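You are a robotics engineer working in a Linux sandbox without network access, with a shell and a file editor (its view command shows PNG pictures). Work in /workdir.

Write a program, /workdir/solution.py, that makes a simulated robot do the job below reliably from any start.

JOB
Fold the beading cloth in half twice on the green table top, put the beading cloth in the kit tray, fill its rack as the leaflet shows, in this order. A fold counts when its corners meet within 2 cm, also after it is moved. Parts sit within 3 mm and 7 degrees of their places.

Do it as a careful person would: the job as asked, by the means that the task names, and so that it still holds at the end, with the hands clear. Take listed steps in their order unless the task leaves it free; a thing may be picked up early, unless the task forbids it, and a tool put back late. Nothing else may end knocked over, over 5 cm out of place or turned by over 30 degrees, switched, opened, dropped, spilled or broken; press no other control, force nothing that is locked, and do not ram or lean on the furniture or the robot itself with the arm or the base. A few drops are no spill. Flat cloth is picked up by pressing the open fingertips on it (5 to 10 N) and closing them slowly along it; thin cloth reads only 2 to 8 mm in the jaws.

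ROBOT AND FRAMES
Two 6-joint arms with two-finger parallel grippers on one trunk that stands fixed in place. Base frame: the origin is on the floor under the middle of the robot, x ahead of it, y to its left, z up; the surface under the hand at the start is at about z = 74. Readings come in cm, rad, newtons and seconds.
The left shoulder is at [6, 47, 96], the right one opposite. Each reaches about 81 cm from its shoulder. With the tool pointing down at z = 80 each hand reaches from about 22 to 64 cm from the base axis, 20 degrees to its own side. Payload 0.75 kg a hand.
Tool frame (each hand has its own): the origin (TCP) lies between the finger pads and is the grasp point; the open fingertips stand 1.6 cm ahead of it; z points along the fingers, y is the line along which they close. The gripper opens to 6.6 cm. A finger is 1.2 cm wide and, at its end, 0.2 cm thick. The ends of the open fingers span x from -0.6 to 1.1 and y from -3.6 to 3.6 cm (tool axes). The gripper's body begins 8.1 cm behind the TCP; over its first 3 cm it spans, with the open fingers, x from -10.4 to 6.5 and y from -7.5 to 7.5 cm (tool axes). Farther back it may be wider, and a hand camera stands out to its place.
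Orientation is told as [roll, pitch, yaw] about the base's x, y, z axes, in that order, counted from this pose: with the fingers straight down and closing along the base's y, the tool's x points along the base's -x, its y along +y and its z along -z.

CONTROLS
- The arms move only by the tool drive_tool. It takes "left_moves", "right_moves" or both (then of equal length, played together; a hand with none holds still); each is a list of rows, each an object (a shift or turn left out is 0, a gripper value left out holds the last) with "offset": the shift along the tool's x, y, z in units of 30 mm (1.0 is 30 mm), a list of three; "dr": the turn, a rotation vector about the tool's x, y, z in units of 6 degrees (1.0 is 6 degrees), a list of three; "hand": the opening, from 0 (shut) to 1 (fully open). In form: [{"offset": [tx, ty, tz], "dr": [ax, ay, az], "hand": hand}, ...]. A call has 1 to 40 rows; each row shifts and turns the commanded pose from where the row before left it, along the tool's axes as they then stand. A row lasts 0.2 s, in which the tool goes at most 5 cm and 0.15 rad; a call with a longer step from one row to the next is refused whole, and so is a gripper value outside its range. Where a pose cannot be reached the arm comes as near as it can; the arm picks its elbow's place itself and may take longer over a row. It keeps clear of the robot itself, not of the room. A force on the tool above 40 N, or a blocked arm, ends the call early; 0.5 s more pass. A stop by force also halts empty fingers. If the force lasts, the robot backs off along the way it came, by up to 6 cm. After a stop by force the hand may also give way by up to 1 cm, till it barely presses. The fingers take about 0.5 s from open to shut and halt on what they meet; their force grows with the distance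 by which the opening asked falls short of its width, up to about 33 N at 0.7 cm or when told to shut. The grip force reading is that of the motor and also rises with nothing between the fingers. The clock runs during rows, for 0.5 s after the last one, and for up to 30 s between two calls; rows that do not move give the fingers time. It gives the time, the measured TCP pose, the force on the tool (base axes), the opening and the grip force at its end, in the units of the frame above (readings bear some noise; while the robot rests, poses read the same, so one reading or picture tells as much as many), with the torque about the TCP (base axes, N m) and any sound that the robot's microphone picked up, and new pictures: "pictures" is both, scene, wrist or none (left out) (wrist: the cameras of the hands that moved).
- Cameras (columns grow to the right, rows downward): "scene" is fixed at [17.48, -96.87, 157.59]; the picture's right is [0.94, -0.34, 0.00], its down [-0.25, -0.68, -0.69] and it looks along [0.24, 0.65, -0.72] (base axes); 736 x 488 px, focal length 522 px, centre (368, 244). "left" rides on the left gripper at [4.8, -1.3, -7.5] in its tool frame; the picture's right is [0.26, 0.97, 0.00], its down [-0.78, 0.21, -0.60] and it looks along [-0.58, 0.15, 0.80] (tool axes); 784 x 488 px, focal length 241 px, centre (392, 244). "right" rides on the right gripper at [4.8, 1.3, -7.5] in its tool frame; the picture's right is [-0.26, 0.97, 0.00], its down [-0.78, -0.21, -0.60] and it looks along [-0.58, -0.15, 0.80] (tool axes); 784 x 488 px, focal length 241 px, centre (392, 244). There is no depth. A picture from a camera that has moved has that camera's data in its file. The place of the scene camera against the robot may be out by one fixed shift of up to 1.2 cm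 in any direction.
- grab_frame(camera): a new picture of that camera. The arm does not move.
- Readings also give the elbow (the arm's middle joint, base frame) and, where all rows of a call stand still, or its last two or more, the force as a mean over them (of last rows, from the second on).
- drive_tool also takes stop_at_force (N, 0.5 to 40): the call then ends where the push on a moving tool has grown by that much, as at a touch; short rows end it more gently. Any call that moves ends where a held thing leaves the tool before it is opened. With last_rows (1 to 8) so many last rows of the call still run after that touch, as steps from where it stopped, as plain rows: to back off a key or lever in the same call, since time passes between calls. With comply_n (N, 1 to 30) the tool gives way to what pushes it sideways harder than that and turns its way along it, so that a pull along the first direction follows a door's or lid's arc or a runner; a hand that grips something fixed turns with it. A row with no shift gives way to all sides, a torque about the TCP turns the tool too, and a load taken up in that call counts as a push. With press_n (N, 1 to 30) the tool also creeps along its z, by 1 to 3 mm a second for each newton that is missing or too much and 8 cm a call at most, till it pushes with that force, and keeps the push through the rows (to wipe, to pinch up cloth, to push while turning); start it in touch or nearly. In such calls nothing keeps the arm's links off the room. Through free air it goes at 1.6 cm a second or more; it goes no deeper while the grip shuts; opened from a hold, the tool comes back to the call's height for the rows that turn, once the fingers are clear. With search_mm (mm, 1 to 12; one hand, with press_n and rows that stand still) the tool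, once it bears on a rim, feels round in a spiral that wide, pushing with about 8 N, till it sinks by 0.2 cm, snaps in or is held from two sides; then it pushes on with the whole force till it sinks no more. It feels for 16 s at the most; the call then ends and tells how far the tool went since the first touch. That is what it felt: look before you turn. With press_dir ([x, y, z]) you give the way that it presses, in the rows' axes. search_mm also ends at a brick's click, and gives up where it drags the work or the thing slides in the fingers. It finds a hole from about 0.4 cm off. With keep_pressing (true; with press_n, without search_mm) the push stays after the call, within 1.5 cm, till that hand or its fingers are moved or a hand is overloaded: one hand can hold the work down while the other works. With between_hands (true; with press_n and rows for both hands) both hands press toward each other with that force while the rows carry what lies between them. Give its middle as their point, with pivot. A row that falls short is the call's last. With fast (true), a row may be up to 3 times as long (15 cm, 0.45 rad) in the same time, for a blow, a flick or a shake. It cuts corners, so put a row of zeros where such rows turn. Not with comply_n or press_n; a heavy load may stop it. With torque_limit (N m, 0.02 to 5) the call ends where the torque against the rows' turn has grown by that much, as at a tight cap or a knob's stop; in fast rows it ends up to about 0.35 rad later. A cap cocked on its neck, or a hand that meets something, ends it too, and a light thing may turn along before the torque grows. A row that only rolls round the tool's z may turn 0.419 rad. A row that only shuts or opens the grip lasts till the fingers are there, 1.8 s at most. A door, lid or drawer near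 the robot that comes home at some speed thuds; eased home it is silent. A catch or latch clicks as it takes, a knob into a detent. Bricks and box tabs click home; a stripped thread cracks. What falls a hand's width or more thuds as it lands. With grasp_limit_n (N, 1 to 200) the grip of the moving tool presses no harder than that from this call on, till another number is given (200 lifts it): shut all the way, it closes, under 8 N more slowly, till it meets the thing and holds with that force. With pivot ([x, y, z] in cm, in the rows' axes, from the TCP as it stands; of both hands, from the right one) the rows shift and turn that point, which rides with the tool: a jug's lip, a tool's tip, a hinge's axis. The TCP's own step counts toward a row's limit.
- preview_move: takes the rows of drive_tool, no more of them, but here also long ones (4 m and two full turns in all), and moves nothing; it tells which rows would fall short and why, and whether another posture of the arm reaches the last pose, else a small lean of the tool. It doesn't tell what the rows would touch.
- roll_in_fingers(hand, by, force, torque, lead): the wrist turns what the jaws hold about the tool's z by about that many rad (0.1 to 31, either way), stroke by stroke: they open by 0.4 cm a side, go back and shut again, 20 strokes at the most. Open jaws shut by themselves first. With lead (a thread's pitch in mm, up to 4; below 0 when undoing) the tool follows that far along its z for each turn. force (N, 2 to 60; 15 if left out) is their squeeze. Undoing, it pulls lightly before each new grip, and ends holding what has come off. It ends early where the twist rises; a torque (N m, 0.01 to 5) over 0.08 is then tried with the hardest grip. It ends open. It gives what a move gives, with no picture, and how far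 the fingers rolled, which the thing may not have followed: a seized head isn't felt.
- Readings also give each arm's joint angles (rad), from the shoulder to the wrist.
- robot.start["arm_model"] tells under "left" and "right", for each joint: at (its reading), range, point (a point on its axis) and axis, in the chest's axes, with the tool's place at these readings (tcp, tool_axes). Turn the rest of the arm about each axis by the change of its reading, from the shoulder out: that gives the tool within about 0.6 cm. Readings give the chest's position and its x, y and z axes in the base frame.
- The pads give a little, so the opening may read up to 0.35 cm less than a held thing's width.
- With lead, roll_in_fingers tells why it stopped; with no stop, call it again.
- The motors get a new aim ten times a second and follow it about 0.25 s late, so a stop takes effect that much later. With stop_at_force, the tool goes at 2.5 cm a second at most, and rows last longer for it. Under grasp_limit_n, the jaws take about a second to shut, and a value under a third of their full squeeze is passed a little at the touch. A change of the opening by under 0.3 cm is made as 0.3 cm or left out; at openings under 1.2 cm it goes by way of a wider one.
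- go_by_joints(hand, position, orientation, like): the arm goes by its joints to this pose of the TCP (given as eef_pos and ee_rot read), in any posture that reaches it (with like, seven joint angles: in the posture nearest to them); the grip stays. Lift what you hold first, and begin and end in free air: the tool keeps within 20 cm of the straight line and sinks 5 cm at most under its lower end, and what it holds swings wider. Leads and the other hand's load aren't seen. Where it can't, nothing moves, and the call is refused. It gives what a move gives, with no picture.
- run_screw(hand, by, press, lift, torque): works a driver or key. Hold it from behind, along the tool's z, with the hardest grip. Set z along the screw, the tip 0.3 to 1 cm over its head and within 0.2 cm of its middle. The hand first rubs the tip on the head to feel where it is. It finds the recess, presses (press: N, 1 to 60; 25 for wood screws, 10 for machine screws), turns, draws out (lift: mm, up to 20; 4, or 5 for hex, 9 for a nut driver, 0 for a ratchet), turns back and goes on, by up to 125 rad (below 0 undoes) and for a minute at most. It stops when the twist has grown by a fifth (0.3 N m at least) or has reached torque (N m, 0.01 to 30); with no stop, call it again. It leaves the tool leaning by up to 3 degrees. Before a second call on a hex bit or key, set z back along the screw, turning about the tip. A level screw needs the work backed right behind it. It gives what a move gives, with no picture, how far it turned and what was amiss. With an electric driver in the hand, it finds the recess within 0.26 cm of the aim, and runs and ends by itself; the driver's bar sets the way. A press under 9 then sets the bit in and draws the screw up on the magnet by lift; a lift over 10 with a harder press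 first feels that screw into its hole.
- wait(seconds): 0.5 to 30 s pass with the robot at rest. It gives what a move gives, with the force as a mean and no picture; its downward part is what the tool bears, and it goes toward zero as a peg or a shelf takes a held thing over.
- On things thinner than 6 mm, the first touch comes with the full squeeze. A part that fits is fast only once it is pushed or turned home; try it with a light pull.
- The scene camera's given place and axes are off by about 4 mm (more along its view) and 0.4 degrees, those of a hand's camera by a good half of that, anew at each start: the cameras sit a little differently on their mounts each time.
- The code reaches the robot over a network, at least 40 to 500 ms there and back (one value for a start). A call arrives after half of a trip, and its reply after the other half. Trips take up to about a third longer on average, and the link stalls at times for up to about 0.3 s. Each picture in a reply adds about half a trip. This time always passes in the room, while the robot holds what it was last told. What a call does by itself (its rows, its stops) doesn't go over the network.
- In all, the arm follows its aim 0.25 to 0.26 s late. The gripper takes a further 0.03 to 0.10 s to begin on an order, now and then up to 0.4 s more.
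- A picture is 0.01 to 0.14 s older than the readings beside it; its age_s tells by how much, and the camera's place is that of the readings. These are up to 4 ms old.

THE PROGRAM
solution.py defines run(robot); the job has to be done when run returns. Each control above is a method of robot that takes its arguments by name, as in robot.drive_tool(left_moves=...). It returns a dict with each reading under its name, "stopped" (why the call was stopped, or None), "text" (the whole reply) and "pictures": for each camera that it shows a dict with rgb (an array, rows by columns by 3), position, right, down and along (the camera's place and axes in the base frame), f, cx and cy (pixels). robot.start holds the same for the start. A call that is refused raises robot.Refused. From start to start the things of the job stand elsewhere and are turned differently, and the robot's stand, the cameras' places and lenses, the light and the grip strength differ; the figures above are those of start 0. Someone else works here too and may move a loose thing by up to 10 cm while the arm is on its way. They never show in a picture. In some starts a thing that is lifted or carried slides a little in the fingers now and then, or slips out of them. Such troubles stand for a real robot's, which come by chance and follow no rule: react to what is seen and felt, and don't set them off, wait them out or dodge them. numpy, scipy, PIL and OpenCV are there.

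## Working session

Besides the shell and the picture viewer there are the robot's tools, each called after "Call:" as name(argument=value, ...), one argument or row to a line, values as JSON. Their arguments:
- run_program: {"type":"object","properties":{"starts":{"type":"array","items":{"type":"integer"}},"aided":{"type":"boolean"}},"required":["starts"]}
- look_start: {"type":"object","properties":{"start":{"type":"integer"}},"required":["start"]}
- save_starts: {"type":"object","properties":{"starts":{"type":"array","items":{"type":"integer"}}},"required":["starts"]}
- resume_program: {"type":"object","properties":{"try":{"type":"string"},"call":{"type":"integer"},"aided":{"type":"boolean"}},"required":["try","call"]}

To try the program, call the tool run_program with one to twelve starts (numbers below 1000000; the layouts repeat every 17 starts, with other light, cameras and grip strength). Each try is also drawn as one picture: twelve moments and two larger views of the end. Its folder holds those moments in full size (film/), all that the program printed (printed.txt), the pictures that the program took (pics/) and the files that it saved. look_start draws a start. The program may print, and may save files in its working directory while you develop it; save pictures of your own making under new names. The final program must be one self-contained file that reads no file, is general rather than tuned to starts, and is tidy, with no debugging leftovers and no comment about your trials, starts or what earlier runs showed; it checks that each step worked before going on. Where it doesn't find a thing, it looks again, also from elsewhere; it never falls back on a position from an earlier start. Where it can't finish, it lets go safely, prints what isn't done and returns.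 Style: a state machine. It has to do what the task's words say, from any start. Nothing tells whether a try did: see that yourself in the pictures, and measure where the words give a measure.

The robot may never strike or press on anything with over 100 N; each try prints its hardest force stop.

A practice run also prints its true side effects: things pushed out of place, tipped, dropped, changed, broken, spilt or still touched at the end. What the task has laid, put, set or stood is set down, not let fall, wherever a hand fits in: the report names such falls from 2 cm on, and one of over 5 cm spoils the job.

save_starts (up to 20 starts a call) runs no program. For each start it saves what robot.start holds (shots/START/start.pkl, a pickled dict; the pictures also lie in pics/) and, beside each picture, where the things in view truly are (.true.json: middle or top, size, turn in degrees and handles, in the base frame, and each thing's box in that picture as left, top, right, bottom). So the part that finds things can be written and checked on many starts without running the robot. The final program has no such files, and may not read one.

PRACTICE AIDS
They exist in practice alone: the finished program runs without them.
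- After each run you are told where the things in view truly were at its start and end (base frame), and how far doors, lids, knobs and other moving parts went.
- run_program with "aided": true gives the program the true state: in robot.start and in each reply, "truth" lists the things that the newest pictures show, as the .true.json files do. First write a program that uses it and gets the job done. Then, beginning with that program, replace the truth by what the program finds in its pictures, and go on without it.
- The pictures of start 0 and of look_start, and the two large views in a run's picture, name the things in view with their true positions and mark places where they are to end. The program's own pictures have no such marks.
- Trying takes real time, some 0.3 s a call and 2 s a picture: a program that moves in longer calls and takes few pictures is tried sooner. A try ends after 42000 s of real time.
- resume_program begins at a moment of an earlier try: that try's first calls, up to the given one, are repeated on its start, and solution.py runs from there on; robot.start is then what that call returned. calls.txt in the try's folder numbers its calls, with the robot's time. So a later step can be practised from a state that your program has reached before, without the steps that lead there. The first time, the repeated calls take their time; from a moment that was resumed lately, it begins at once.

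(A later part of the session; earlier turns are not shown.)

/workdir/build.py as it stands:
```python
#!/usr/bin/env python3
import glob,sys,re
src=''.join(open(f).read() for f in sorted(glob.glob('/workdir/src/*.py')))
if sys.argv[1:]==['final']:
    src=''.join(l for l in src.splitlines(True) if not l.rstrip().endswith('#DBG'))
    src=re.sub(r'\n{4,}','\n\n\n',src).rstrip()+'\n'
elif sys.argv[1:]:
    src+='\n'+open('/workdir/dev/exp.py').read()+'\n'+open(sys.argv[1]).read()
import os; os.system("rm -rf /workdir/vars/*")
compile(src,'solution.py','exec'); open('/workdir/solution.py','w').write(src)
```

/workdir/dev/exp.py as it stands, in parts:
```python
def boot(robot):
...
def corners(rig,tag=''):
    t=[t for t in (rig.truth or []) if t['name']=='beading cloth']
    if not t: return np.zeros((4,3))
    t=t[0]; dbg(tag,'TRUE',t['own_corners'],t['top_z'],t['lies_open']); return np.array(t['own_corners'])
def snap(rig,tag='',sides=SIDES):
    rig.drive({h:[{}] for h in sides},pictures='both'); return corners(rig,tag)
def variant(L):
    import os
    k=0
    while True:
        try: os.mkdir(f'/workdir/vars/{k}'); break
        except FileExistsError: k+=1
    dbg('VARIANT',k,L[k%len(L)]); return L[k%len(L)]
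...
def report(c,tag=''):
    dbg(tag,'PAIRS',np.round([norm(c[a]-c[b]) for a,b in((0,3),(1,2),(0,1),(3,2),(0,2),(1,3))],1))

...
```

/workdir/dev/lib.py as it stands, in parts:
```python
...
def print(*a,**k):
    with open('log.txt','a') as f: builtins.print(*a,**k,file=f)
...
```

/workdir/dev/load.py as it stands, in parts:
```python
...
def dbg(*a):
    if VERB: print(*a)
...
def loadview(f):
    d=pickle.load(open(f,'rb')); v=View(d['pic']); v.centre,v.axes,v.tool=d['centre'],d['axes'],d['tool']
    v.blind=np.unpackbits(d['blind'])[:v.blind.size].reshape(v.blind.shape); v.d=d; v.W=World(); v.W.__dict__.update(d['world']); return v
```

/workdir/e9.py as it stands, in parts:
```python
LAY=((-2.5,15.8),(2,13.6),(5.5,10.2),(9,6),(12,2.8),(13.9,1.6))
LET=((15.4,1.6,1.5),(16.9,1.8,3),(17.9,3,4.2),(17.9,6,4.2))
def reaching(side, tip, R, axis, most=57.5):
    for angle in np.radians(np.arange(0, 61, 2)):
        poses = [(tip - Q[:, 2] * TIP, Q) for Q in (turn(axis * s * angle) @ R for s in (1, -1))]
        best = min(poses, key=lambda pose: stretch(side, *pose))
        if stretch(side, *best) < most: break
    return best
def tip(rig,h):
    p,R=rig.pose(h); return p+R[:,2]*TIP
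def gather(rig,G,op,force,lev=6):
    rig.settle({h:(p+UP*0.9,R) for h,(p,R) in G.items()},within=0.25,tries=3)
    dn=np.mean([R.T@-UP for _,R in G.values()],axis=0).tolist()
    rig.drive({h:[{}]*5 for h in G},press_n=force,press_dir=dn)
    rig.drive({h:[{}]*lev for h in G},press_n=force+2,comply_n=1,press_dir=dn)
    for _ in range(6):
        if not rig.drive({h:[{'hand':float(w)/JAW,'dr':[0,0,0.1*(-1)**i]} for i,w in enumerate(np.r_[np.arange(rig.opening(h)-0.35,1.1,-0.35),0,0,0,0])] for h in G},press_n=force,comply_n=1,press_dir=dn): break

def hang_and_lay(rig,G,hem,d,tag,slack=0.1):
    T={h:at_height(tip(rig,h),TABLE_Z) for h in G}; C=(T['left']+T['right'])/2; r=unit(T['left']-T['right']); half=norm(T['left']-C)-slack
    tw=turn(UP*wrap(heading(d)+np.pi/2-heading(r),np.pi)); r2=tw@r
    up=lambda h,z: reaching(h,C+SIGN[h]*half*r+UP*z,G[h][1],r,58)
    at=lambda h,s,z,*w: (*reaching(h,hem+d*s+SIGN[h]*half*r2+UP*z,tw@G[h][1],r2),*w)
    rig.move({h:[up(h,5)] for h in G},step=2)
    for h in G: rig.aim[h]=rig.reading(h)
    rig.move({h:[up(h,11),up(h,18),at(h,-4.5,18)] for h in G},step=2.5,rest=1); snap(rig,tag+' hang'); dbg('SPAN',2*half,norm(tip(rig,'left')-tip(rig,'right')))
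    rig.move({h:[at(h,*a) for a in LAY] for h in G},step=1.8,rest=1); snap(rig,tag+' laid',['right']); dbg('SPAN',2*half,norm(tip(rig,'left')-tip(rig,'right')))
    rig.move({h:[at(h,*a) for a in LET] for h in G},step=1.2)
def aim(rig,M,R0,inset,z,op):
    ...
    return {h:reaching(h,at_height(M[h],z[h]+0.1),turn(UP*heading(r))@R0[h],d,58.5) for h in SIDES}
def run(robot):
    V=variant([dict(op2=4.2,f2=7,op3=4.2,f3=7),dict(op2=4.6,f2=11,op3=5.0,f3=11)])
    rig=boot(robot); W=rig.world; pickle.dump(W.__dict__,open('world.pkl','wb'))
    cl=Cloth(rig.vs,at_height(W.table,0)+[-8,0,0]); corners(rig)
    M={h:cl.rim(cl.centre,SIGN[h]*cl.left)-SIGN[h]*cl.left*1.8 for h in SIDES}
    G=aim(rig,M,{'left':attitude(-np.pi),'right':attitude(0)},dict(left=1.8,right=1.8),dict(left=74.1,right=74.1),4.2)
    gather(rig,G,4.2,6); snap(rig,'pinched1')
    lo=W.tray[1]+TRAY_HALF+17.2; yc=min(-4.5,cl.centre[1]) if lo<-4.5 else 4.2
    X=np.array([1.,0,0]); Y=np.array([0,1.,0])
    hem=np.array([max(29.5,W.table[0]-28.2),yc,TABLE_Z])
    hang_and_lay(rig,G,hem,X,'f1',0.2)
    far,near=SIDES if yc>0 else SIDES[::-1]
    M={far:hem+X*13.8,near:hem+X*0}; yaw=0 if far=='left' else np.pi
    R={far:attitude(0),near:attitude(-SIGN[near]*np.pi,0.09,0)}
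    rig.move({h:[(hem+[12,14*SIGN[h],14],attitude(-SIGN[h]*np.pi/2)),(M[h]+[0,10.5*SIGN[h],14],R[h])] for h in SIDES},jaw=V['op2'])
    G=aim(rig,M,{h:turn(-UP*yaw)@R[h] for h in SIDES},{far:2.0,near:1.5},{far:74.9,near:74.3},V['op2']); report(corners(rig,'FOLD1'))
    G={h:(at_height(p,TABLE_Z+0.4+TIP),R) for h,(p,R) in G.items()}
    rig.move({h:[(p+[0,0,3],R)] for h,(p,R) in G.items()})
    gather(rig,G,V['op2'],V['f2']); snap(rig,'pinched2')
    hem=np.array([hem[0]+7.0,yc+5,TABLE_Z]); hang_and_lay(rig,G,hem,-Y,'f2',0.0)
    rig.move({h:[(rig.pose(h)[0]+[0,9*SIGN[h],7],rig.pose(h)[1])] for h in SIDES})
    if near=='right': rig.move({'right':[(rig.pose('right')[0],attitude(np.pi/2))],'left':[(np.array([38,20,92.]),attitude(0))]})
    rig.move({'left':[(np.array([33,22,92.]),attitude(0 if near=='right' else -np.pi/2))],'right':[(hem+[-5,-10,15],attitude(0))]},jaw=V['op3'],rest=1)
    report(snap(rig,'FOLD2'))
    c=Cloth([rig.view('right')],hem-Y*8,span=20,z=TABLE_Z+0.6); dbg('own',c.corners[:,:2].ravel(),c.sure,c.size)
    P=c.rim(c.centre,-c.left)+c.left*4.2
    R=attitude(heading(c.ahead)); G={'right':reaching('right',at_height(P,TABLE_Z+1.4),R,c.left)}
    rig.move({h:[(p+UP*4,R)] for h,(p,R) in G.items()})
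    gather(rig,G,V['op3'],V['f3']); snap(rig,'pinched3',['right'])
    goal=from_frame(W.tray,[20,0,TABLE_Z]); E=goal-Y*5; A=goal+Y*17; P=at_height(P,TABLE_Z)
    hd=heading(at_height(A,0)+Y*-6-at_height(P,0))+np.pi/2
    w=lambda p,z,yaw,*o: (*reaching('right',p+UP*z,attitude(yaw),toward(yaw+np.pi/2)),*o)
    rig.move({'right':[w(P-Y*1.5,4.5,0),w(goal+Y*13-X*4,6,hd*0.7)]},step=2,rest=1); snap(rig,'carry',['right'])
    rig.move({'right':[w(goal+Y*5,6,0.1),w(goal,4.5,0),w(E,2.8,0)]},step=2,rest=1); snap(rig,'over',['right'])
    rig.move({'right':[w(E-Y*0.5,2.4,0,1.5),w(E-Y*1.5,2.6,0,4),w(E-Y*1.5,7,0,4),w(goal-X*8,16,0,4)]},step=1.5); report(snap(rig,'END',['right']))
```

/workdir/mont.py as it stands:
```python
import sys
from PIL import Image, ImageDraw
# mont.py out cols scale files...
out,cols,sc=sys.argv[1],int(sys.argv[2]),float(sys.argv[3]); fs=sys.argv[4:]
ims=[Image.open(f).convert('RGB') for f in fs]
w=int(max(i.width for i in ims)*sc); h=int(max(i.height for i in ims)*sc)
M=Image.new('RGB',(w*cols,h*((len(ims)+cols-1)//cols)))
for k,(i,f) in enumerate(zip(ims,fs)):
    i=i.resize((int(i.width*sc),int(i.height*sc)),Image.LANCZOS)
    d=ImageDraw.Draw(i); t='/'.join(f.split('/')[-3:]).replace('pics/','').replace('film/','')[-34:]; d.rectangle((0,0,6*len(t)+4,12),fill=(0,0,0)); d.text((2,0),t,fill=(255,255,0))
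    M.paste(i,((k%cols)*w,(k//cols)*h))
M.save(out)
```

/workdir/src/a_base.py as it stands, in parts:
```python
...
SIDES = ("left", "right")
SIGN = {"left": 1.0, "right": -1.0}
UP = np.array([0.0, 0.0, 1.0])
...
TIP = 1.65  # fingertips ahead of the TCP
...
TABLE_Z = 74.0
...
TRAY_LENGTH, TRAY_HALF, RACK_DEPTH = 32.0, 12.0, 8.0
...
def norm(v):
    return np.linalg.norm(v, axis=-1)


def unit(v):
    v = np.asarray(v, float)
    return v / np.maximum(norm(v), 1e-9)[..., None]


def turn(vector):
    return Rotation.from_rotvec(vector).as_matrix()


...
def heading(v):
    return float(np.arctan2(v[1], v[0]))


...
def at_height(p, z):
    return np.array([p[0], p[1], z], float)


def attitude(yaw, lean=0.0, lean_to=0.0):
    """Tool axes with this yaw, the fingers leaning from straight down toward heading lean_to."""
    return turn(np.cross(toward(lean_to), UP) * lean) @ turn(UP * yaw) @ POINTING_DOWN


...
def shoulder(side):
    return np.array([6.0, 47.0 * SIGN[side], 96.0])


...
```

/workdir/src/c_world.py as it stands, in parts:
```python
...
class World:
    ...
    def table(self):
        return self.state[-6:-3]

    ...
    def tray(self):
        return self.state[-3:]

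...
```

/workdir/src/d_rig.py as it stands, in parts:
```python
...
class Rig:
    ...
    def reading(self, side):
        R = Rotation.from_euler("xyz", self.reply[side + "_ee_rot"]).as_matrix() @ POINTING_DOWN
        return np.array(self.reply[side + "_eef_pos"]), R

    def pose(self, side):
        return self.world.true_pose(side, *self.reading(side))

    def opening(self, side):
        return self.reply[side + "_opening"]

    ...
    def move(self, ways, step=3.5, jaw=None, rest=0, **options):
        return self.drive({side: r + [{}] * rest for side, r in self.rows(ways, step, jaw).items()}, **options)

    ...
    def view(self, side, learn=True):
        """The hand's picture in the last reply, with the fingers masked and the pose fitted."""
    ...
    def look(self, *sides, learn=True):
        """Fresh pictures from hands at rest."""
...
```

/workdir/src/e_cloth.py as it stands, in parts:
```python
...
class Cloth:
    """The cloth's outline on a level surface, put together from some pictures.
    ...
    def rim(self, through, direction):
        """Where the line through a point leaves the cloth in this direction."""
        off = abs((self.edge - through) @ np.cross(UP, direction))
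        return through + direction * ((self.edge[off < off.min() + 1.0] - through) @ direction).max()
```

```bash
cd /workdir; for d in runs/016_*; do echo $d; grep -E "VARIANT|PAIRS|SPAN|(2|f2 .*|FOLD1) TRUE" $d/log.txt | sed 's/, 74.1\]/]/g' | cut -c1-130 ; done
```

```text
runs/016_start0
VARIANT 1 {'op2': 4.6, 'f2': 11, 'op3': 5.0, 'f3': 11}
SPAN 27.83993077738464 27.869200543684777
SPAN 27.83993077738464 27.26996751658809
FOLD1 TRUE [[29.7, 12.9], [30.8, -19.5, 74.3], [31.3, -20.4], [31.3, 11.9]] 76.2 0.53
 PAIRS [ 1.9  1.  32.4 32.3 33.3 31.4]
pinched2 TRUE [[28.3, 9.5], [31.8, -18.3, 74.2], [32.6, -19.1], [29.7, 9.2]] 76.4 0.46
f2 hang TRUE [[27.3, 6.2, 78.3], [30.0, 2.1, 80.8], [30.4, 2.3, 79.2], [28.9, 5.8, 78.2]] 94.5 0.11
SPAN 12.24196703793373 12.421933301519665
f2 laid TRUE [[26.4, 0.0, 74.5], [30.9, -8.8], [29.8, -8.7], [28.0, -0.2]] 79.1 0.27
SPAN 12.24196703793373 11.603516969012766
FOLD2 TRUE [[26.4, 0.1], [30.9, -8.8], [29.8, -8.7], [28.0, 0.0]] 77.9 0.29
 PAIRS [ 1.6  1.1 10.   8.9  9.4  9.3]
 PAIRS [1.6 4.1 8.  3.5 4.6 7.4]
runs/016_start1
VARIANT 0 {'op2': 4.2, 'f2': 7, 'op3': 4.2, 'f3': 7}
SPAN 27.032421344740836 27.108426724936173
SPAN 27.032421344740836 26.338100424278696
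FOLD1 TRUE [[30.5, 12.9, 74.2], [30.6, -19.4, 74.3], [30.9, -20.3], [31.5, 12.0]] 75.6 0.52
 PAIRS [ 1.3  1.  32.3 32.3 33.2 31.4]
pinched2 TRUE [[29.5, 10.5], [31.1, -17.7, 74.2], [32.1, -19.2], [30.5, 10.8]] 77.9 0.44
f2 hang TRUE [[30.0, 5.2, 77.5], [30.8, 3.3, 77.9], [45.2, 1.5], [45.9, 8.6]] 94.5 0.14
SPAN 12.386886578075847 12.361477906199353
f2 laid TRUE [[27.3, 0.0], [30.9, -3.3], [43.5, -1.0], [48.6, 4.8]] 78.4 0.33
SPAN 12.386886578075847 12.42887377968742
FOLD2 TRUE [[27.8, 0.3], [31.0, -3.4], [43.5, -0.8], [48.7, 5.0]] 78.2 0.36
 PAIRS [21.4 12.8  4.9  7.8 15.7 19.6]
 PAIRS [22.7 15.7  6.6  6.7 19.  19.9]
runs/016_start2
VARIANT 2 {'op2': 4.2, 'f2': 7, 'op3': 4.2, 'f3': 7}
SPAN 27.300565828113157 27.51870471378212
SPAN 27.300565828113157 26.788893091918595
FOLD1 TRUE [[30.2, 21.1, 74.2], [30.7, -11.2, 74.2], [31.0, -12.0], [30.9, 20.3]] 75.6 0.53
 PAIRS [ 1.1  0.9 32.3 32.3 33.1 31.5]
pinched2 TRUE [[30.7, 19.5, 74.2], [29.2, -8.3, 74.3], [29.4, -9.4], [31.5, 19.3]] 75.9 0.47
f2 hang TRUE [[27.2, 15.2, 80.3], [30.0, 10.1, 79.9], [29.9, 11.4, 78.6], [28.9, 14.0, 78.9]] 94.8 0.12
SPAN 12.001948840028243 11.412359311173224
f2 laid TRUE [[29.4, 9.1, 74.2], [31.2, 1.9], [31.1, 2.2], [30.2, 8.9]] 78.6 0.27
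SPAN 12.001948840028243 12.123656799793432
FOLD2 TRUE [[29.6, 9.1, 74.2], [31.4, 1.9], [31.3, 2.1], [30.4, 8.8]] 77.9 0.28
 PAIRS [0.9 0.2 7.4 6.8 7.2 7. ]
 PAIRS [1.5 1.5 5.7 6.1 7.2 4.6]
runs/016_start6
VARIANT 3 {'op2': 4.6, 'f2': 11, 'op3': 5.0, 'f3': 11}
SPAN 27.599802215167344 27.82672963740448
SPAN 27.599802215167344 27.537201601947416
FOLD1 TRUE [[35.6, 22.5], [33.1, -9.6, 74.2], [33.7, -11.4], [35.9, 20.8]] 76.3 0.52
 PAIRS [ 1.7  1.9 32.2 32.3 34.  30.5]
pinched2 TRUE [[37.3, 21.0], [32.1, -6.8, 74.2], [32.6, -8.7], [36.6, 19.6]] 76.2 0.46
f2 hang TRUE [[32.2, 13.3, 76.5], [30.6, 11.0, 81.1], [45.8, 8.9], [44.3, 16.9]] 94.1 0.14
SPAN 12.078787366834598 11.940405268724785
f2 laid TRUE [[31.1, 9.8], [30.9, 0.4], [48.1, 4.0], [48.7, 14.3]] 78.7 0.33
SPAN 12.078787366834598 12.24632839716984
FOLD2 TRUE [[31.4, 9.4], [30.6, 0.4], [48.2, 3.9], [49.0, 13.7]] 78.2 0.36
 PAIRS [18.1 17.9  9.   9.8 17.7 22.7]
 PAIRS [19.1 15.9  1.7  2.4 17.  18.1]
```

```bash
cd /workdir; awk '/FOLD1/{f=1} f' runs/016_start2/log.txt | grep -v "view\|settle" | cut -c1-165 | sed -n 4,19p; for s in 2 1; do ls runs/016_start$s/pics | grep png | tr '\n' ' ' | cut -c200-; echo; done
```

```text
  [21] t44.1 w198 n5 l [43.86  3.64 78.46] -1.20 F2.9 T-0.03 o4.25 g0.1 r [30.99  4.87 77.87] -0.41 F2.2 T0.09 o4.22 g0.1 
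  [22] t45.8 w205 n5 l [42.96  3.9  76.92] 0.02 F2.2 T-0.04 o4.25 g0.0 r [30.69  5.09 77.4 ] -0.67 F3.0 T-0.13 o4.22 g0.1 
  [23] t47.4 w216 n5 r [30.65  4.8  76.83] 0.15 F2.1 T-0.13 o4.22 g0.1 
  [24] t49.0 w228 n5 l [42.95  3.86 75.93] 0.07 F8.6 T-0.18 o4.25 g0.6 r [30.7   4.88 75.91] -0.02 F8.0 T-0.17 o4.2 g0.0 press_n press_dir 
  [25] t50.8 w245 n6 l [43.03  3.71 75.93] 0.07 F11.4 T-0.08 o4.15 g0.4 r [30.78  5.01 75.89] -0.37 F12.1 T-0.15 o4.22 g0.2 press_n comply_n press_dir 
  [26] t53.8 w275 n12 l [43.04  3.62 75.93] 0.13 F9.2 T0.03 o0.38 g3.7 r [31.    5.22 75.9 ] -0.84 F9.0 T0.13 o0.28 g33.4 press_n comply_n press_dir 
  [27] t54.6 w285 n1 l [43.04  3.62 75.93] 0.25 F8.5 T0.05 o0.38 g3.4 r [31.    5.23 75.9 ] -0.84 F8.8 T0.17 o0.28 g33.3 pictures 
pinched2 TRUE [[30.7, 19.5, 74.2], [29.2, -8.3, 74.3], [29.4, -9.4, 74.1], [31.5, 19.3, 74.1]] 75.9 0.47
  [28] t56.5 w299 n3 l [42.27  4.35 77.87] 2.05 F-4.5 T0.11 o0.2 g33.0 r [30.61  4.14 77.72] 3.02 F-4.3 T0.07 o0.28 g33.3 
  [29] t59.5 w323 n12 l [42.31 13.57 94.06] -1.34 F0.4 T-0.02 o0.2 g32.8 r [30.8  12.62 94.86] -27.30 F-0.3 T-0.20 o0.25 g33.5 
  [30] t60.3 w331 n1 l [42.31 13.58 94.08] -1.34 F-0.2 T-0.05 o0.2 g32.8 r [30.79 12.63 94.87] -27.30 F0.4 T-0.17 o0.25 g32.8 pictures 
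f2 hang TRUE [[27.2, 15.2, 80.3], [30.0, 10.1, 79.9], [29.9, 11.4, 78.6], [28.9, 14.0, 78.9]] 94.8 0.12
SPAN 12.001948840028243 11.412359311173224
  [31] t64.7 w368 n18 l [42.71 -4.46 78.83] -20.48 F2.1 T-0.10 o0.2 g33.4 r [30.52 -4.29 77.9 ] -0.80 F-3.5 T-0.02 o0.25 g32.9 
  [32] t65.6 w377 n1 r [30.53 -4.3  77.91] -0.80 F-3.2 T-0.01 o0.25 g33.2 pictures 
f2 laid TRUE [[29.4, 9.1, 74.2], [31.2, 1.9, 74.1], [31.1, 2.2, 74.1], [30.2, 8.9, 74.1]] 78.6 0.27
e.png 023_left.png 023_right.png 033_left.png 033_right.png 033_scene.png 036_left.png 036_right.png 036_scene.png 038_right.png 038_scene.png 044_left.png 044_right.png 044_scene.png 052_right.png 052_scene.png 054_right.png 054_scene.png 056_right.png 056_scene.png 058_right.png 058_scene.png 

e.png 025_left.png 025_right.png 034_left.png 034_right.png 034_scene.png 037_left.png 037_right.png 037_scene.png 039_right.png 039_scene.png 044_left.png 044_right.png 044_scene.png 054_right.png 054_scene.png 056_right.png 056_scene.png 058_right.png 058_scene.png 060_right.png 060_scene.png 
```

```bash
cd /workdir; P=runs/016_start2/pics; python3 mont.py v/a.png 3 0.62 $P/023_{left,right}.png $P/033_{left,right}.png $P/036_{scene,left,right}.png $P/038_{scene,right}.png $P/044_{scene,left,right}.png
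```

```text
(no output)
```

View /workdir/v/a.png

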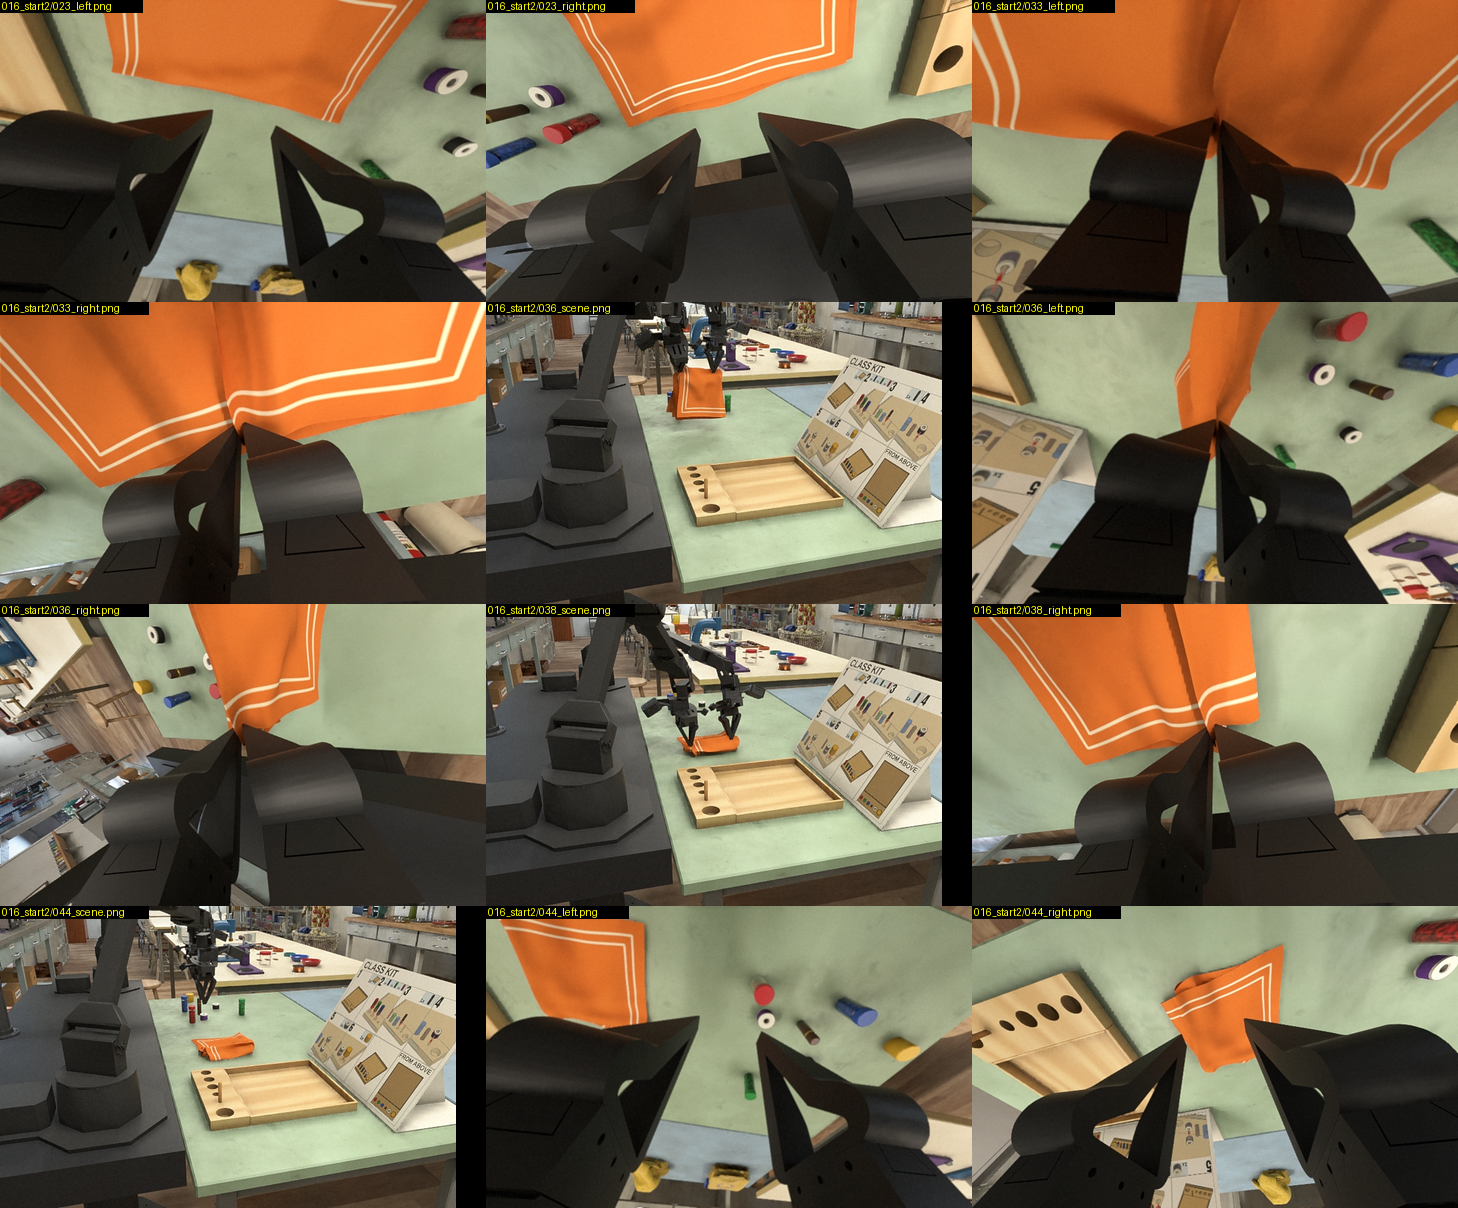

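```bash
cd /workdir
cat > t12.py <<'E'
exec(open('dev/load.py').read())
for s in (0,1,2,6):
    fs=sorted(glob.glob(f'runs/016_start{s}/v00[2-5]*.pkl')); vs=[loadview(f) for f in fs]
    c=Cloth(vs,np.array([45.,0,0])); out=[]
    for k in range(4):
        a,b=c.corners[k],c.corners[(k+1)%4]; o=np.cross(unit(b-a),UP)
        out.append([round(float((c.rim(a+(b-a)*t-o*5,o)-(a+(b-a)*t))@o),1) for t in np.arange(1,8)/8])
    print(s,c.sure,'near(L>R)',out[0],'right(N>F)',out[1],'far(R>L)',out[2],'left(F>N)',out[3])
E
python3 t12.py
python3 - <<'E'
s=open('/workdir/e9.py').read()
s=s[:s.index("def run(robot)")]
s=s.replace("LAY=((-2.5,15.8),(2,13.6),(5.5,10.2),(9,6),(12,2.8),(13.9,1.6))","LAY=((-3.5,14.3),(0.5,13.0),(5,9.8),(9,5.8),(12,2.8),(14.5,1.4))")
s=s.replace("LET=((15.4,1.6,1.5),(16.9,1.8,3),(17.9,3,4.2),(17.9,6,4.2))","LET=((15.4,1.4,1.5),(16.6,1.8,3),(17.4,3,4.2),(17.4,8,4.2))")
a=s.index("    rig.move({h:[up(h,5)]"); b=s.index("    rig.move({h:[at(h,*a) for a in LAY]")
s=s[:a]+'''    rig.move({h:[up(h,6),up(h,12),up(h,19),at(h,-6,19),at(h,-4.8,17)] for h in G},step=2.5,rest=1); snap(rig,tag+' hang'); dbg('SPAN',2*half,norm(tip(rig,'left')-tip(rig,'right')),tip(rig,'left'),tip(rig,'right'))
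    for h in G: rig.aim[h]=rig.reading(h)
'''+s[b:]
s=s.replace("def gather(rig,G,op,force,lev=6):","def gather(rig,G,op,force,lev=6):\n    n=lambda h:max(rig.opening(k) for k in G)/rig.opening(h)")
s=s.replace("np.arange(rig.opening(h)-0.35,1.1,-0.35)","np.linspace(rig.opening(h),1.15,10)[1:]")
s+='''
X=np.array([1.,0,0]); Y=np.array([0,1.,0])
def classic(rig,G,goal,d,tag):
    r=np.cross(UP,d); T={h:at_height(tip(rig,h),TABLE_Z) for h in G}; dbg('CLASSIC',T,goal)
    at=lambda h,f,s,z,*w: (*reaching(h,T[h]+(goal[h]-T[h])*f+d*s+UP*z,G[h][1],r),*w)
    rig.move({h:[at(h,0,2,5),at(h,.25,0,10),at(h,.5,0,13),at(h,.72,0,9)] for h in G},step=2,rest=1); snap(rig,tag+' hang',list(G))
    for h in G: rig.aim[h]=rig.reading(h)
    rig.move({h:[at(h,1,-2,3.6),at(h,1,0,1.8)] for h in G},step=1.5,rest=1); snap(rig,tag+' laid',list(G)); dbg('TIPS',[tip(rig,h) for h in G])
    rig.move({h:[at(h,1,1,1.8,1.5),at(h,1,2.5,2.0,3.5),at(h,1,5,2.6,4.5),at(h,1,5,8,4.5)] for h in G},step=1.2)
def run(robot):
    V=variant(['M42','S8','R','M62','S4','R'])
    rig=boot(robot); W=rig.world; pickle.dump(W.__dict__,open('world.pkl','wb'))
    cl=Cloth(rig.vs,at_height(W.table,0)+[-8,0,0]); corners(rig)
    M={h:cl.rim(cl.centre,SIGN[h]*cl.left)-SIGN[h]*cl.left*1.8 for h in SIDES}
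    G=aim(rig,M,{'left':attitude(-np.pi),'right':attitude(0)},dict(left=1.8,right=1.8),dict(left=74.1,right=74.1),4.2)
    gather(rig,G,4.2,6)
    lo=W.tray[1]+TRAY_HALF+17.2; yc=min(-4.5,cl.centre[1]) if lo<-4.5 else 4.2
    hem=np.array([max(29.0,W.table[0]-29),yc,TABLE_Z])
    hang_and_lay(rig,G,hem,X,'f1',0.2)
    rig.move({h:[(hem+[10,14*SIGN[h],14],attitude(-SIGN[h]*0.8)),(hem+[5,10.5*SIGN[h],19],attitude(0))] for h in SIDES},jaw=4.2,rest=1)
    report(snap(rig,'FOLD1')); vs={h:rig.view(h) for h in SIDES}; c=Cloth(vs.values(),hem+X*8,span=26,z=74.3); dbg('own',c.corners[:,:2].ravel(),c.sure)
    m=(c.corners[0]+c.corners[1])/2; ey=unit(c.corners[0]-c.corners[1]); ex=np.cross(ey,UP); yaw=heading(ex)
    if V[0]=='M':
        far,near=SIDES if yc>0 else SIDES[::-1]; op={far:int(V[1:])/10,near:4.2}
        R={far:attitude(yaw),near:attitude(yaw-SIGN[near]*np.pi,0.16,yaw)}; M={far:m+ex*13.6,near:m+ex*1.8}
        rig.move({h:[(vs[h].tool[0],attitude(-SIGN[h]*np.pi/2*(h==near))),(M[h]+[0,10.5*SIGN[h],16],R[h]),(*reaching(h,at_height(M[h]-ex*(h==far)*0,TABLE_Z+12),R[h],ey,58),op[h])] for h in SIDES},rest=1)
        v=dict(zip(SIDES,rig.look(*SIDES))); cn=Cloth([v[near]],hem+X*8,span=26,z=74.3); cf=Cloth([v[far]],hem+X*8,span=26,z=74.9); co=Cloth([vs[far]],hem+X*8,span=26,z=74.3)
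        mn=(cn.corners[0]+cn.corners[1])/2; mf=(cf.corners[2]+cf.corners[3])/2; dbg('own',cn.corners[:2,:2].ravel(),cn.sure,cf.corners[2:,:2].ravel(),cf.sure,'merged m',m,'mf',mf,'merged crease mid',(c.corners[2]+c.corners[3])/2)
        bow=(m-(c.corners[2]+c.corners[3])/2)@ey; dbg('BOW',bow)
        M={near:cn.rim(mn+ex*4,-ex)+ex*2.4,far:cf.rim(mf-ex*4,ex)-ex*2.0+ey*0.9}
        G={h:reaching(h,at_height(M[h],TABLE_Z+0.4),R[h],ey,58.5) for h in SIDES}
        rig.move({h:[(p+[0,0,3],R)] for h,(p,R) in G.items()})
        gather(rig,G,4.2,9); snap(rig,'pinched2')
        hang_and_lay(rig,G,np.array([hem[0]+8.0,yc+5,TABLE_Z]),-Y,'f2',0.0)
        rig.move({h:[(rig.pose(h)[0]+[0,9*SIGN[h],7],rig.pose(h)[1])] for h in SIDES})
    if V[0]=='S':
        row=m+ex*(8.0 if V=='S8' else 4.3); P=c.rim(row,-ey)+ey*2.0; goal=c.rim(row,ey)-ey*4.9
        R=attitude(yaw); rig.move({'left':[(np.array([33,28,96.]),attitude(0))],'right':[(P+UP*6,R)]})
        G={'right':(at_height(P,TABLE_Z+0.3+TIP),R)}; gather(rig,G,4.2,8); snap(rig,'pinched2',['right'])
        classic(rig,G,{'right':at_height(goal,TABLE_Z)},ey,'f2')
        rig.move({'right':[(hem+[3,yc*0+2,18],attitude(0))]})
    if V=='R':
        S=at_height(m+ex*8.3,TABLE_Z); S2=np.array([max(27.5,W.table[0]-28.5)+16.2,cl.centre[1]*0.3,TABLE_Z]); sg=-1 if yc>0 else 1
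        def pin(h,f,z):
            p=S+(S2-S)*f+turn(UP*sg*f*(np.pi/2-sg*yaw))@ey*SIGN[h]*10+UP*z
            return reaching(h,p,attitude(heading(p-shoulder(h))),np.cross(UP,unit(at_height(p-shoulder(h),0))),56)
        rig.move({h:[pin(h,0,4)] for h in SIDES},jaw=0); rig.move({h:[pin(h,0,-0.7)] for h in SIDES},step=1.5,rest=1)
        rig.move({h:[pin(h,f,-0.7) for f in np.arange(1,9)/8] for h in SIDES},step=1.5,rest=1)
        rig.move({h:[pin(h,1,7)] for h in SIDES})
        R={h:attitude(-SIGN[h]*np.pi/2,0.42,-SIGN[h]*np.pi/2) for h in SIDES}
        rig.move({h:[(S2+[-2,13*SIGN[h],13],R[h]),(S2+[-2,8*SIGN[h],17],R[h])] for h in SIDES},jaw=4.2,rest=1)
        report(snap(rig,'TURNED')); G={}; goal={}
        for h in SIDES:
            c=Cloth([rig.view(h)],S2,span=26,z=74.4); dbg('own',c.corners[:,:2].ravel(),c.sure); a,b=(0,3) if h=='left' else (1,2)
            d=unit(c.corners[b]-c.corners[a]); o=np.cross(UP,d)*SIGN[h]; row=(c.corners[a]+c.corners[b])/2-o*2.2
            P=c.rim(row,-d)+d*2.0; goal[h]=at_height(c.rim(row,d)-d*4.9,TABLE_Z); Q=turn(UP*heading(d))@R[h]; G[h]=(at_height(P,TABLE_Z+0.3)-Q[:,2]*TIP,Q)
        rig.move({h:[(p+[0,0,4],R)] for h,(p,R) in G.items()})
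        gather(rig,G,4.2,8); snap(rig,'pinched2')
        classic(rig,G,goal,d,'f2')
        rig.move({h:[(S2+[0,10*SIGN[h],15],R[h])] for h in SIDES})
    report(snap(rig,'FOLD2'))
'''
open('/workdir/e10.py','w').write(s)
E
./build.py e10.py
```

```text
0 [ True  True  True  True] near(L>R) [-0.2, -0.8, -1.1, -1.0, -1.0, -0.7, -0.2] right(N>F) [-0.1, -0.0, 0.3, 0.7, 0.6, 0.3, 0.1] far(R>L) [0.2, -0.0, -3.8, 0.8, 0.7, 0.3, 0.2] left(F>N) [-0.4, -0.9, -0.8, -0.5, -0.6, -0.7, -0.3]
1 [ True  True  True  True] near(L>R) [-0.2, -0.8, -0.9, -0.6, -1.0, -0.7, -0.1] right(N>F) [-0.1, -0.1, 0.2, 0.6, 0.6, 0.2, -0.0] far(R>L) [0.2, -0.0, -4.5, 0.6, 0.4, 0.4, 0.2] left(F>N) [-0.3, -0.8, -0.8, -0.6, -0.5, -0.6, -0.3]
2 [ True  True  True  True] near(L>R) [-0.3, -0.8, -1.2, -1.8, -0.9, -0.7, -0.2] right(N>F) [-0.1, -0.1, 0.3, 0.6, 0.5, 0.2, 0.0] far(R>L) [0.2, -0.1, -3.6, 1.1, 1.0, 0.3, 0.2] left(F>N) [-0.4, -0.8, -0.8, -0.5, -0.6, -0.6, -0.3]
6 [ True  True  True  True] near(L>R) [-0.3, -0.7, -1.1, -0.9, -0.9, -0.7, -0.2] right(N>F) [-0.1, -0.1, 0.4, 0.7, 0.6, 0.3, 0.1] far(R>L) [0.2, -0.0, 0.4, 0.9, 0.7, 0.2, 0.1] left(F>N) [-0.4, -0.9, -0.9, -0.6, -0.6, -0.7, -0.3]
```

Call:
run_program(
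  starts=[0,1,3,4,5,7],
  aided=true,
)

```text
start 0: the program ran to its end; ended at 77 s after 33 calls; force stops 0; side effects: none; picture: runs/017_start0/film.png
truly, at the start (base frame, cm): beading cloth middle [44.0, -3.5, 74.1], its own corners [[25.8, 11.6, 74.1], [28.9, -20.6, 74.1], [61.1, -18.0, 74.1], [58.0, 14.2, 74.1]], 100% lying open; green table top top [54.5, -2.0, 74.0], turned -90.0 degrees; kit tray top [50.0, -35.5, 74.5], turned -90.0 degrees; sample tube middle [43.9, 29.5, 77.2], turned -24.0 degrees; sample tube middle [60.3, 28.6, 77.2], turned 61.0 degrees; sample tube middle [33.1, 22.4, 77.2], turned 148.0 degrees; needle case middle [43.4, 19.3, 77.2], turned -96.0 degrees; thread bobbin middle [27.0, 18.9, 75.1], turned 99.0 degrees; thread bobbin middle [48.9, 23.3, 75.1], turned 152.0 degrees; beeswax cake middle [55.8, 21.7, 75.7], turned -166.0 degrees; kit tray middle [46.0, -35.5, 77.5], turned -90.0 degrees
truly, at the end (base frame, cm): beading cloth middle [41.0, -7.1, 74.8], its own corners [[27.9, -0.9, 74.1], [30.3, -2.4, 74.1], [47.4, -4.5, 74.1], [47.5, 4.4, 74.1]], 34% lying open; kit tray top [50.0, -35.5, 74.5], turned -90.0 degrees; sample tube middle [43.9, 29.5, 77.2], turned -24.0 degrees; sample tube middle [60.3, 28.6, 77.2], turned 61.0 degrees; needle case middle [43.4, 19.3, 77.2], turned -96.0 degrees; thread bobbin middle [27.0, 18.9, 75.1], turned 99.0 degrees; kit tray middle [46.0, -35.5, 77.5], turned -90.0 degrees; leaflet middle [74.0, -37.3, 87.3], turned -91.0 degrees

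start 1: the program ran to its end; ended at 67 s after 31 calls; force stops 0; side effects: none; picture: runs/017_start1/film.png
truly, at the start (base frame, cm): beading cloth middle [43.1, -0.8, 74.1], its own corners [[25.3, 14.8, 74.1], [27.6, -17.5, 74.1], [59.9, -15.7, 74.1], [57.5, 16.5, 74.1]], 100% lying open; green table top top [54.5, -2.0, 74.0], turned -90.0 degrees; kit tray top [50.0, -35.5, 74.5], turned -90.0 degrees; sample tube middle [45.4, 28.0, 77.2], turned -21.0 degrees; sample tube middle [46.6, 37.7, 77.2], turned -137.0 degrees; sample tube middle [60.1, 34.9, 77.2], turned 57.0 degrees; needle case middle [29.8, 27.4, 77.2], turned -75.0 degrees; thread bobbin middle [39.8, 34.6, 75.1], turned -140.0 degrees; thread bobbin middle [30.2, 40.5, 75.1], turned 169.0 degrees; beeswax cake middle [35.4, 22.7, 75.7], turned -44.0 degrees; kit tray middle [46.0, -35.5, 77.5], turned -90.0 degrees
truly, at the end (base frame, cm): beading cloth middle [37.0, 3.1, 74.7], its own corners [[29.1, 11.0, 74.2], [29.5, 11.4, 74.4], [30.5, 11.1, 74.8], [29.6, 10.1, 74.1]], 26% lying open; green table top top [54.5, -2.0, 74.0], turned -90.0 degrees; kit tray top [50.0, -35.5, 74.5], turned -90.0 degrees; sample tube middle [45.4, 28.0, 77.2], turned -21.0 degrees; sample tube middle [46.6, 37.7, 77.2], turned -137.0 degrees; sample tube middle [60.1, 34.9, 77.2], turned 57.0 degrees; needle case middle [29.8, 27.4, 77.2], turned -75.0 degrees; thread bobbin middle [39.8, 34.6, 75.1], turned -140.0 degrees; thread bobbin middle [30.2, 40.5, 75.1], turned 169.0 degrees; beeswax cake middle [35.4, 22.7, 75.7], turned -44.0 degrees; kit tray middle [46.0, -35.5, 77.5], turned -90.0 degrees

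start 3: the program ran to its end; ended at 78 s after 36 calls; force stops 0; side effects: none; picture: runs/017_start3/film.png
truly, at the start (base frame, cm): beading cloth middle [45.4, -3.2, 74.1], its own corners [[26.7, 11.4, 74.1], [30.9, -20.7, 74.1], [63.0, -17.2, 74.1], [58.8, 14.9, 74.1]], 100% lying open; green table top top [54.5, -2.0, 74.0], turned -90.0 degrees; kit tray top [50.0, -35.5, 74.5], turned -90.0 degrees; sample tube middle [42.2, 32.1, 77.2], turned 40.0 degrees; sample tube middle [35.0, 19.2, 77.2], turned -174.0 degrees; sample tube middle [40.8, 19.1, 77.2], turned 44.0 degrees; needle case middle [33.6, 35.0, 77.2], turned -117.0 degrees; thread bobbin middle [35.0, 44.6, 75.1], turned 138.0 degrees; thread bobbin middle [48.4, 41.5, 75.1], turned -67.0 degrees; beeswax cake middle [30.6, 26.5, 75.7], turned -24.0 degrees; kit tray middle [46.0, -35.5, 77.5], turned -90.0 degrees
truly, at the end (base frame, cm): beading cloth middle [50.2, -1.9, 75.0], its own corners [[51.3, -9.9, 74.4], [52.1, -11.9, 74.1], [56.0, -11.6, 74.1], [43.9, 2.9, 74.1]], 26% lying open; green table top top [54.5, -2.0, 74.0], turned -90.0 degrees; kit tray top [50.0, -35.5, 74.5], turned -90.0 degrees; sample tube middle [42.2, 32.1, 77.2], turned 40.0 degrees; sample tube middle [35.0, 19.2, 77.2], turned -174.0 degrees; sample tube middle [40.8, 19.1, 77.2], turned 44.0 degrees; needle case middle [33.6, 35.0, 77.2], turned -117.0 degrees; thread bobbin middle [35.0, 44.6, 75.1], turned 138.0 degrees; thread bobbin middle [48.4, 41.5, 75.1], turned -67.0 degrees; beeswax cake middle [30.6, 26.5, 75.7], turned -24.0 degrees; kit tray middle [46.0, -35.5, 77.5], turned -90.0 degrees; leaflet middle [74.9, -37.8, 87.3], turned -90.0 degrees

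start 4: the program ran to its end; ended at 74 s after 33 calls; force stops 0; side effects: none; picture: runs/017_start4/film.png
truly, at the start (base frame, cm): beading cloth middle [44.9, -0.8, 74.1], its own corners [[27.8, 15.5, 74.1], [28.8, -16.8, 74.1], [61.1, -16.4, 74.1], [60.1, 15.9, 74.1]], 100% lying open; green table top top [54.5, -2.0, 74.0], turned -90.0 degrees; kit tray top [50.0, -35.5, 74.5], turned -90.0 degrees; sample tube middle [32.6, 49.4, 77.2], turned -91.0 degrees; sample tube middle [34.0, 26.2, 77.2], turned 34.0 degrees; sample tube middle [37.0, 38.4, 77.2], turned -169.0 degrees; needle case middle [47.4, 19.1, 77.2], turned -80.0 degrees; thread bobbin middle [37.8, 47.8, 75.1], turned -40.0 degrees; thread bobbin middle [43.0, 23.6, 75.1], turned -31.0 degrees; beeswax cake middle [56.9, 22.9, 75.7], turned -15.0 degrees; kit tray middle [46.0, -35.5, 77.5], turned -90.0 degrees
truly, at the end (base frame, cm): beading cloth middle [38.3, -8.1, 74.7], its own corners [[29.6, -0.6, 74.1], [29.6, -2.9, 74.1], [35.0, -1.5, 74.1], [35.0, 2.2, 75.9]], 29% lying open; green table top top [54.5, -2.0, 74.0], turned -90.0 degrees; kit tray top [50.0, -35.5, 74.5], turned -90.0 degrees; sample tube middle [32.6, 49.4, 77.2], turned -91.0 degrees; sample tube middle [34.0, 26.2, 77.2], turned 34.0 degrees; sample tube middle [37.0, 38.4, 77.2], turned -169.0 degrees; needle case middle [47.4, 19.1, 77.2], turned -80.0 degrees; thread bobbin middle [37.8, 47.8, 75.1], turned -40.0 degrees; thread bobbin middle [43.0, 23.6, 75.1], turned -31.0 degrees; beeswax cake middle [56.9, 22.9, 75.7], turned -15.0 degrees; kit tray middle [46.0, -35.5, 77.5], turned -90.0 degrees; leaflet middle [74.5, -33.6, 87.3], turned -89.0 degrees

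start 5: the program ran to its end; ended at 90 s after 38 calls; force stops 0; side effects: none; picture: runs/017_start5/film.png
truly, at the start (base frame, cm): beading cloth middle [44.7, -4.2, 74.1], its own corners [[28.2, 12.7, 74.1], [28.1, -19.7, 74.1], [60.4, -20.3, 74.1], [60.5, 11.9, 74.1]], 100% lying open; green table top top [54.5, -2.0, 74.0], turned -90.0 degrees; kit tray top [50.0, -35.5, 74.5], turned -90.0 degrees; sample tube middle [61.6, 25.1, 77.2], turned -39.0 degrees; sample tube middle [36.2, 20.5, 77.2], turned -32.0 degrees; sample tube middle [34.7, 45.3, 77.2], turned -157.0 degrees; needle case middle [44.9, 35.3, 77.2], turned -100.0 degrees; thread bobbin middle [27.2, 17.8, 75.1], turned -12.0 degrees; thread bobbin middle [55.8, 37.7, 75.1], turned -144.0 degrees; beeswax cake middle [32.0, 28.9, 75.7], turned 170.0 degrees; kit tray middle [46.0, -35.5, 77.5], turned -90.0 degrees
truly, at the end (base frame, cm): beading cloth middle [51.4, -0.1, 74.8], its own corners [[44.9, 0.9, 76.4], [56.0, -12.1, 74.2], [56.7, -12.0, 74.1], [44.5, 1.7, 76.5]], 30% lying open; green table top top [54.5, -2.0, 74.0], turned -90.0 degrees; kit tray top [50.0, -35.5, 74.5], turned -90.0 degrees; sample tube middle [61.6, 25.1, 77.2], turned -39.0 degrees; sample tube middle [36.2, 20.5, 77.2], turned -32.0 degrees; sample tube middle [34.7, 45.3, 77.2], turned -157.0 degrees; needle case middle [44.9, 35.3, 77.2], turned -100.0 degrees; thread bobbin middle [27.2, 17.8, 75.1], turned -12.0 degrees; thread bobbin middle [55.8, 37.7, 75.1], turned -144.0 degrees; beeswax cake middle [32.0, 28.9, 75.7], turned 170.0 degrees; kit tray middle [46.0, -35.5, 77.5], turned -90.0 degrees; leaflet middle [74.2, -27.9, 87.3], turned -90.0 degrees

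start 7: the program ran to its end; ended at 65 s after 30 calls; force stops 0; side effects: none; picture: runs/017_start7/film.png
truly, at the start (base frame, cm): beading cloth middle [46.6, -0.1, 74.1], its own corners [[28.6, 15.4, 74.1], [31.2, -16.9, 74.1], [63.5, -14.9, 74.1], [60.9, 17.3, 74.1]], 100% lying open; green table top top [54.5, -2.0, 74.0], turned -90.0 degrees; kit tray top [50.0, -35.5, 74.5], turned -90.0 degrees; sample tube middle [40.7, 50.4, 77.2], turned -14.0 degrees; sample tube middle [37.3, 21.2, 77.2], turned -54.0 degrees; sample tube middle [32.3, 37.8, 77.2], turned -124.0 degrees; needle case middle [42.7, 29.5, 77.2], turned -59.0 degrees; thread bobbin middle [55.3, 24.5, 75.1], turned -157.0 degrees; thread bobbin middle [45.2, 18.4, 75.1], turned -110.0 degrees; beeswax cake middle [29.3, 24.5, 75.7], turned 165.0 degrees
truly, at the end (base frame, cm): beading cloth middle [36.0, 2.9, 74.7], its own corners [[29.1, 12.2, 74.3], [31.2, 12.9, 74.7], [32.8, 11.9, 75.3], [29.8, 11.0, 74.1]], 25% lying open; green table top top [54.5, -2.0, 74.0], turned -90.0 degrees; kit tray top [50.0, -35.5, 74.5], turned -90.0 degrees; sample tube middle [40.7, 50.4, 77.2], turned -14.0 degrees; sample tube middle [37.3, 21.2, 77.2], turned -54.0 degrees; sample tube middle [32.3, 37.8, 77.2], turned -124.0 degrees; needle case middle [42.7, 29.5, 77.2], turned -59.0 degrees; thread bobbin middle [55.3, 24.5, 75.1], turned -157.0 degrees; thread bobbin middle [45.2, 18.4, 75.1], turned -110.0 degrees; beeswax cake middle [29.3, 24.5, 75.7], turned 165.0 degrees; kit tray middle [46.0, -35.5, 77.5], turned -90.0 degrees
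```

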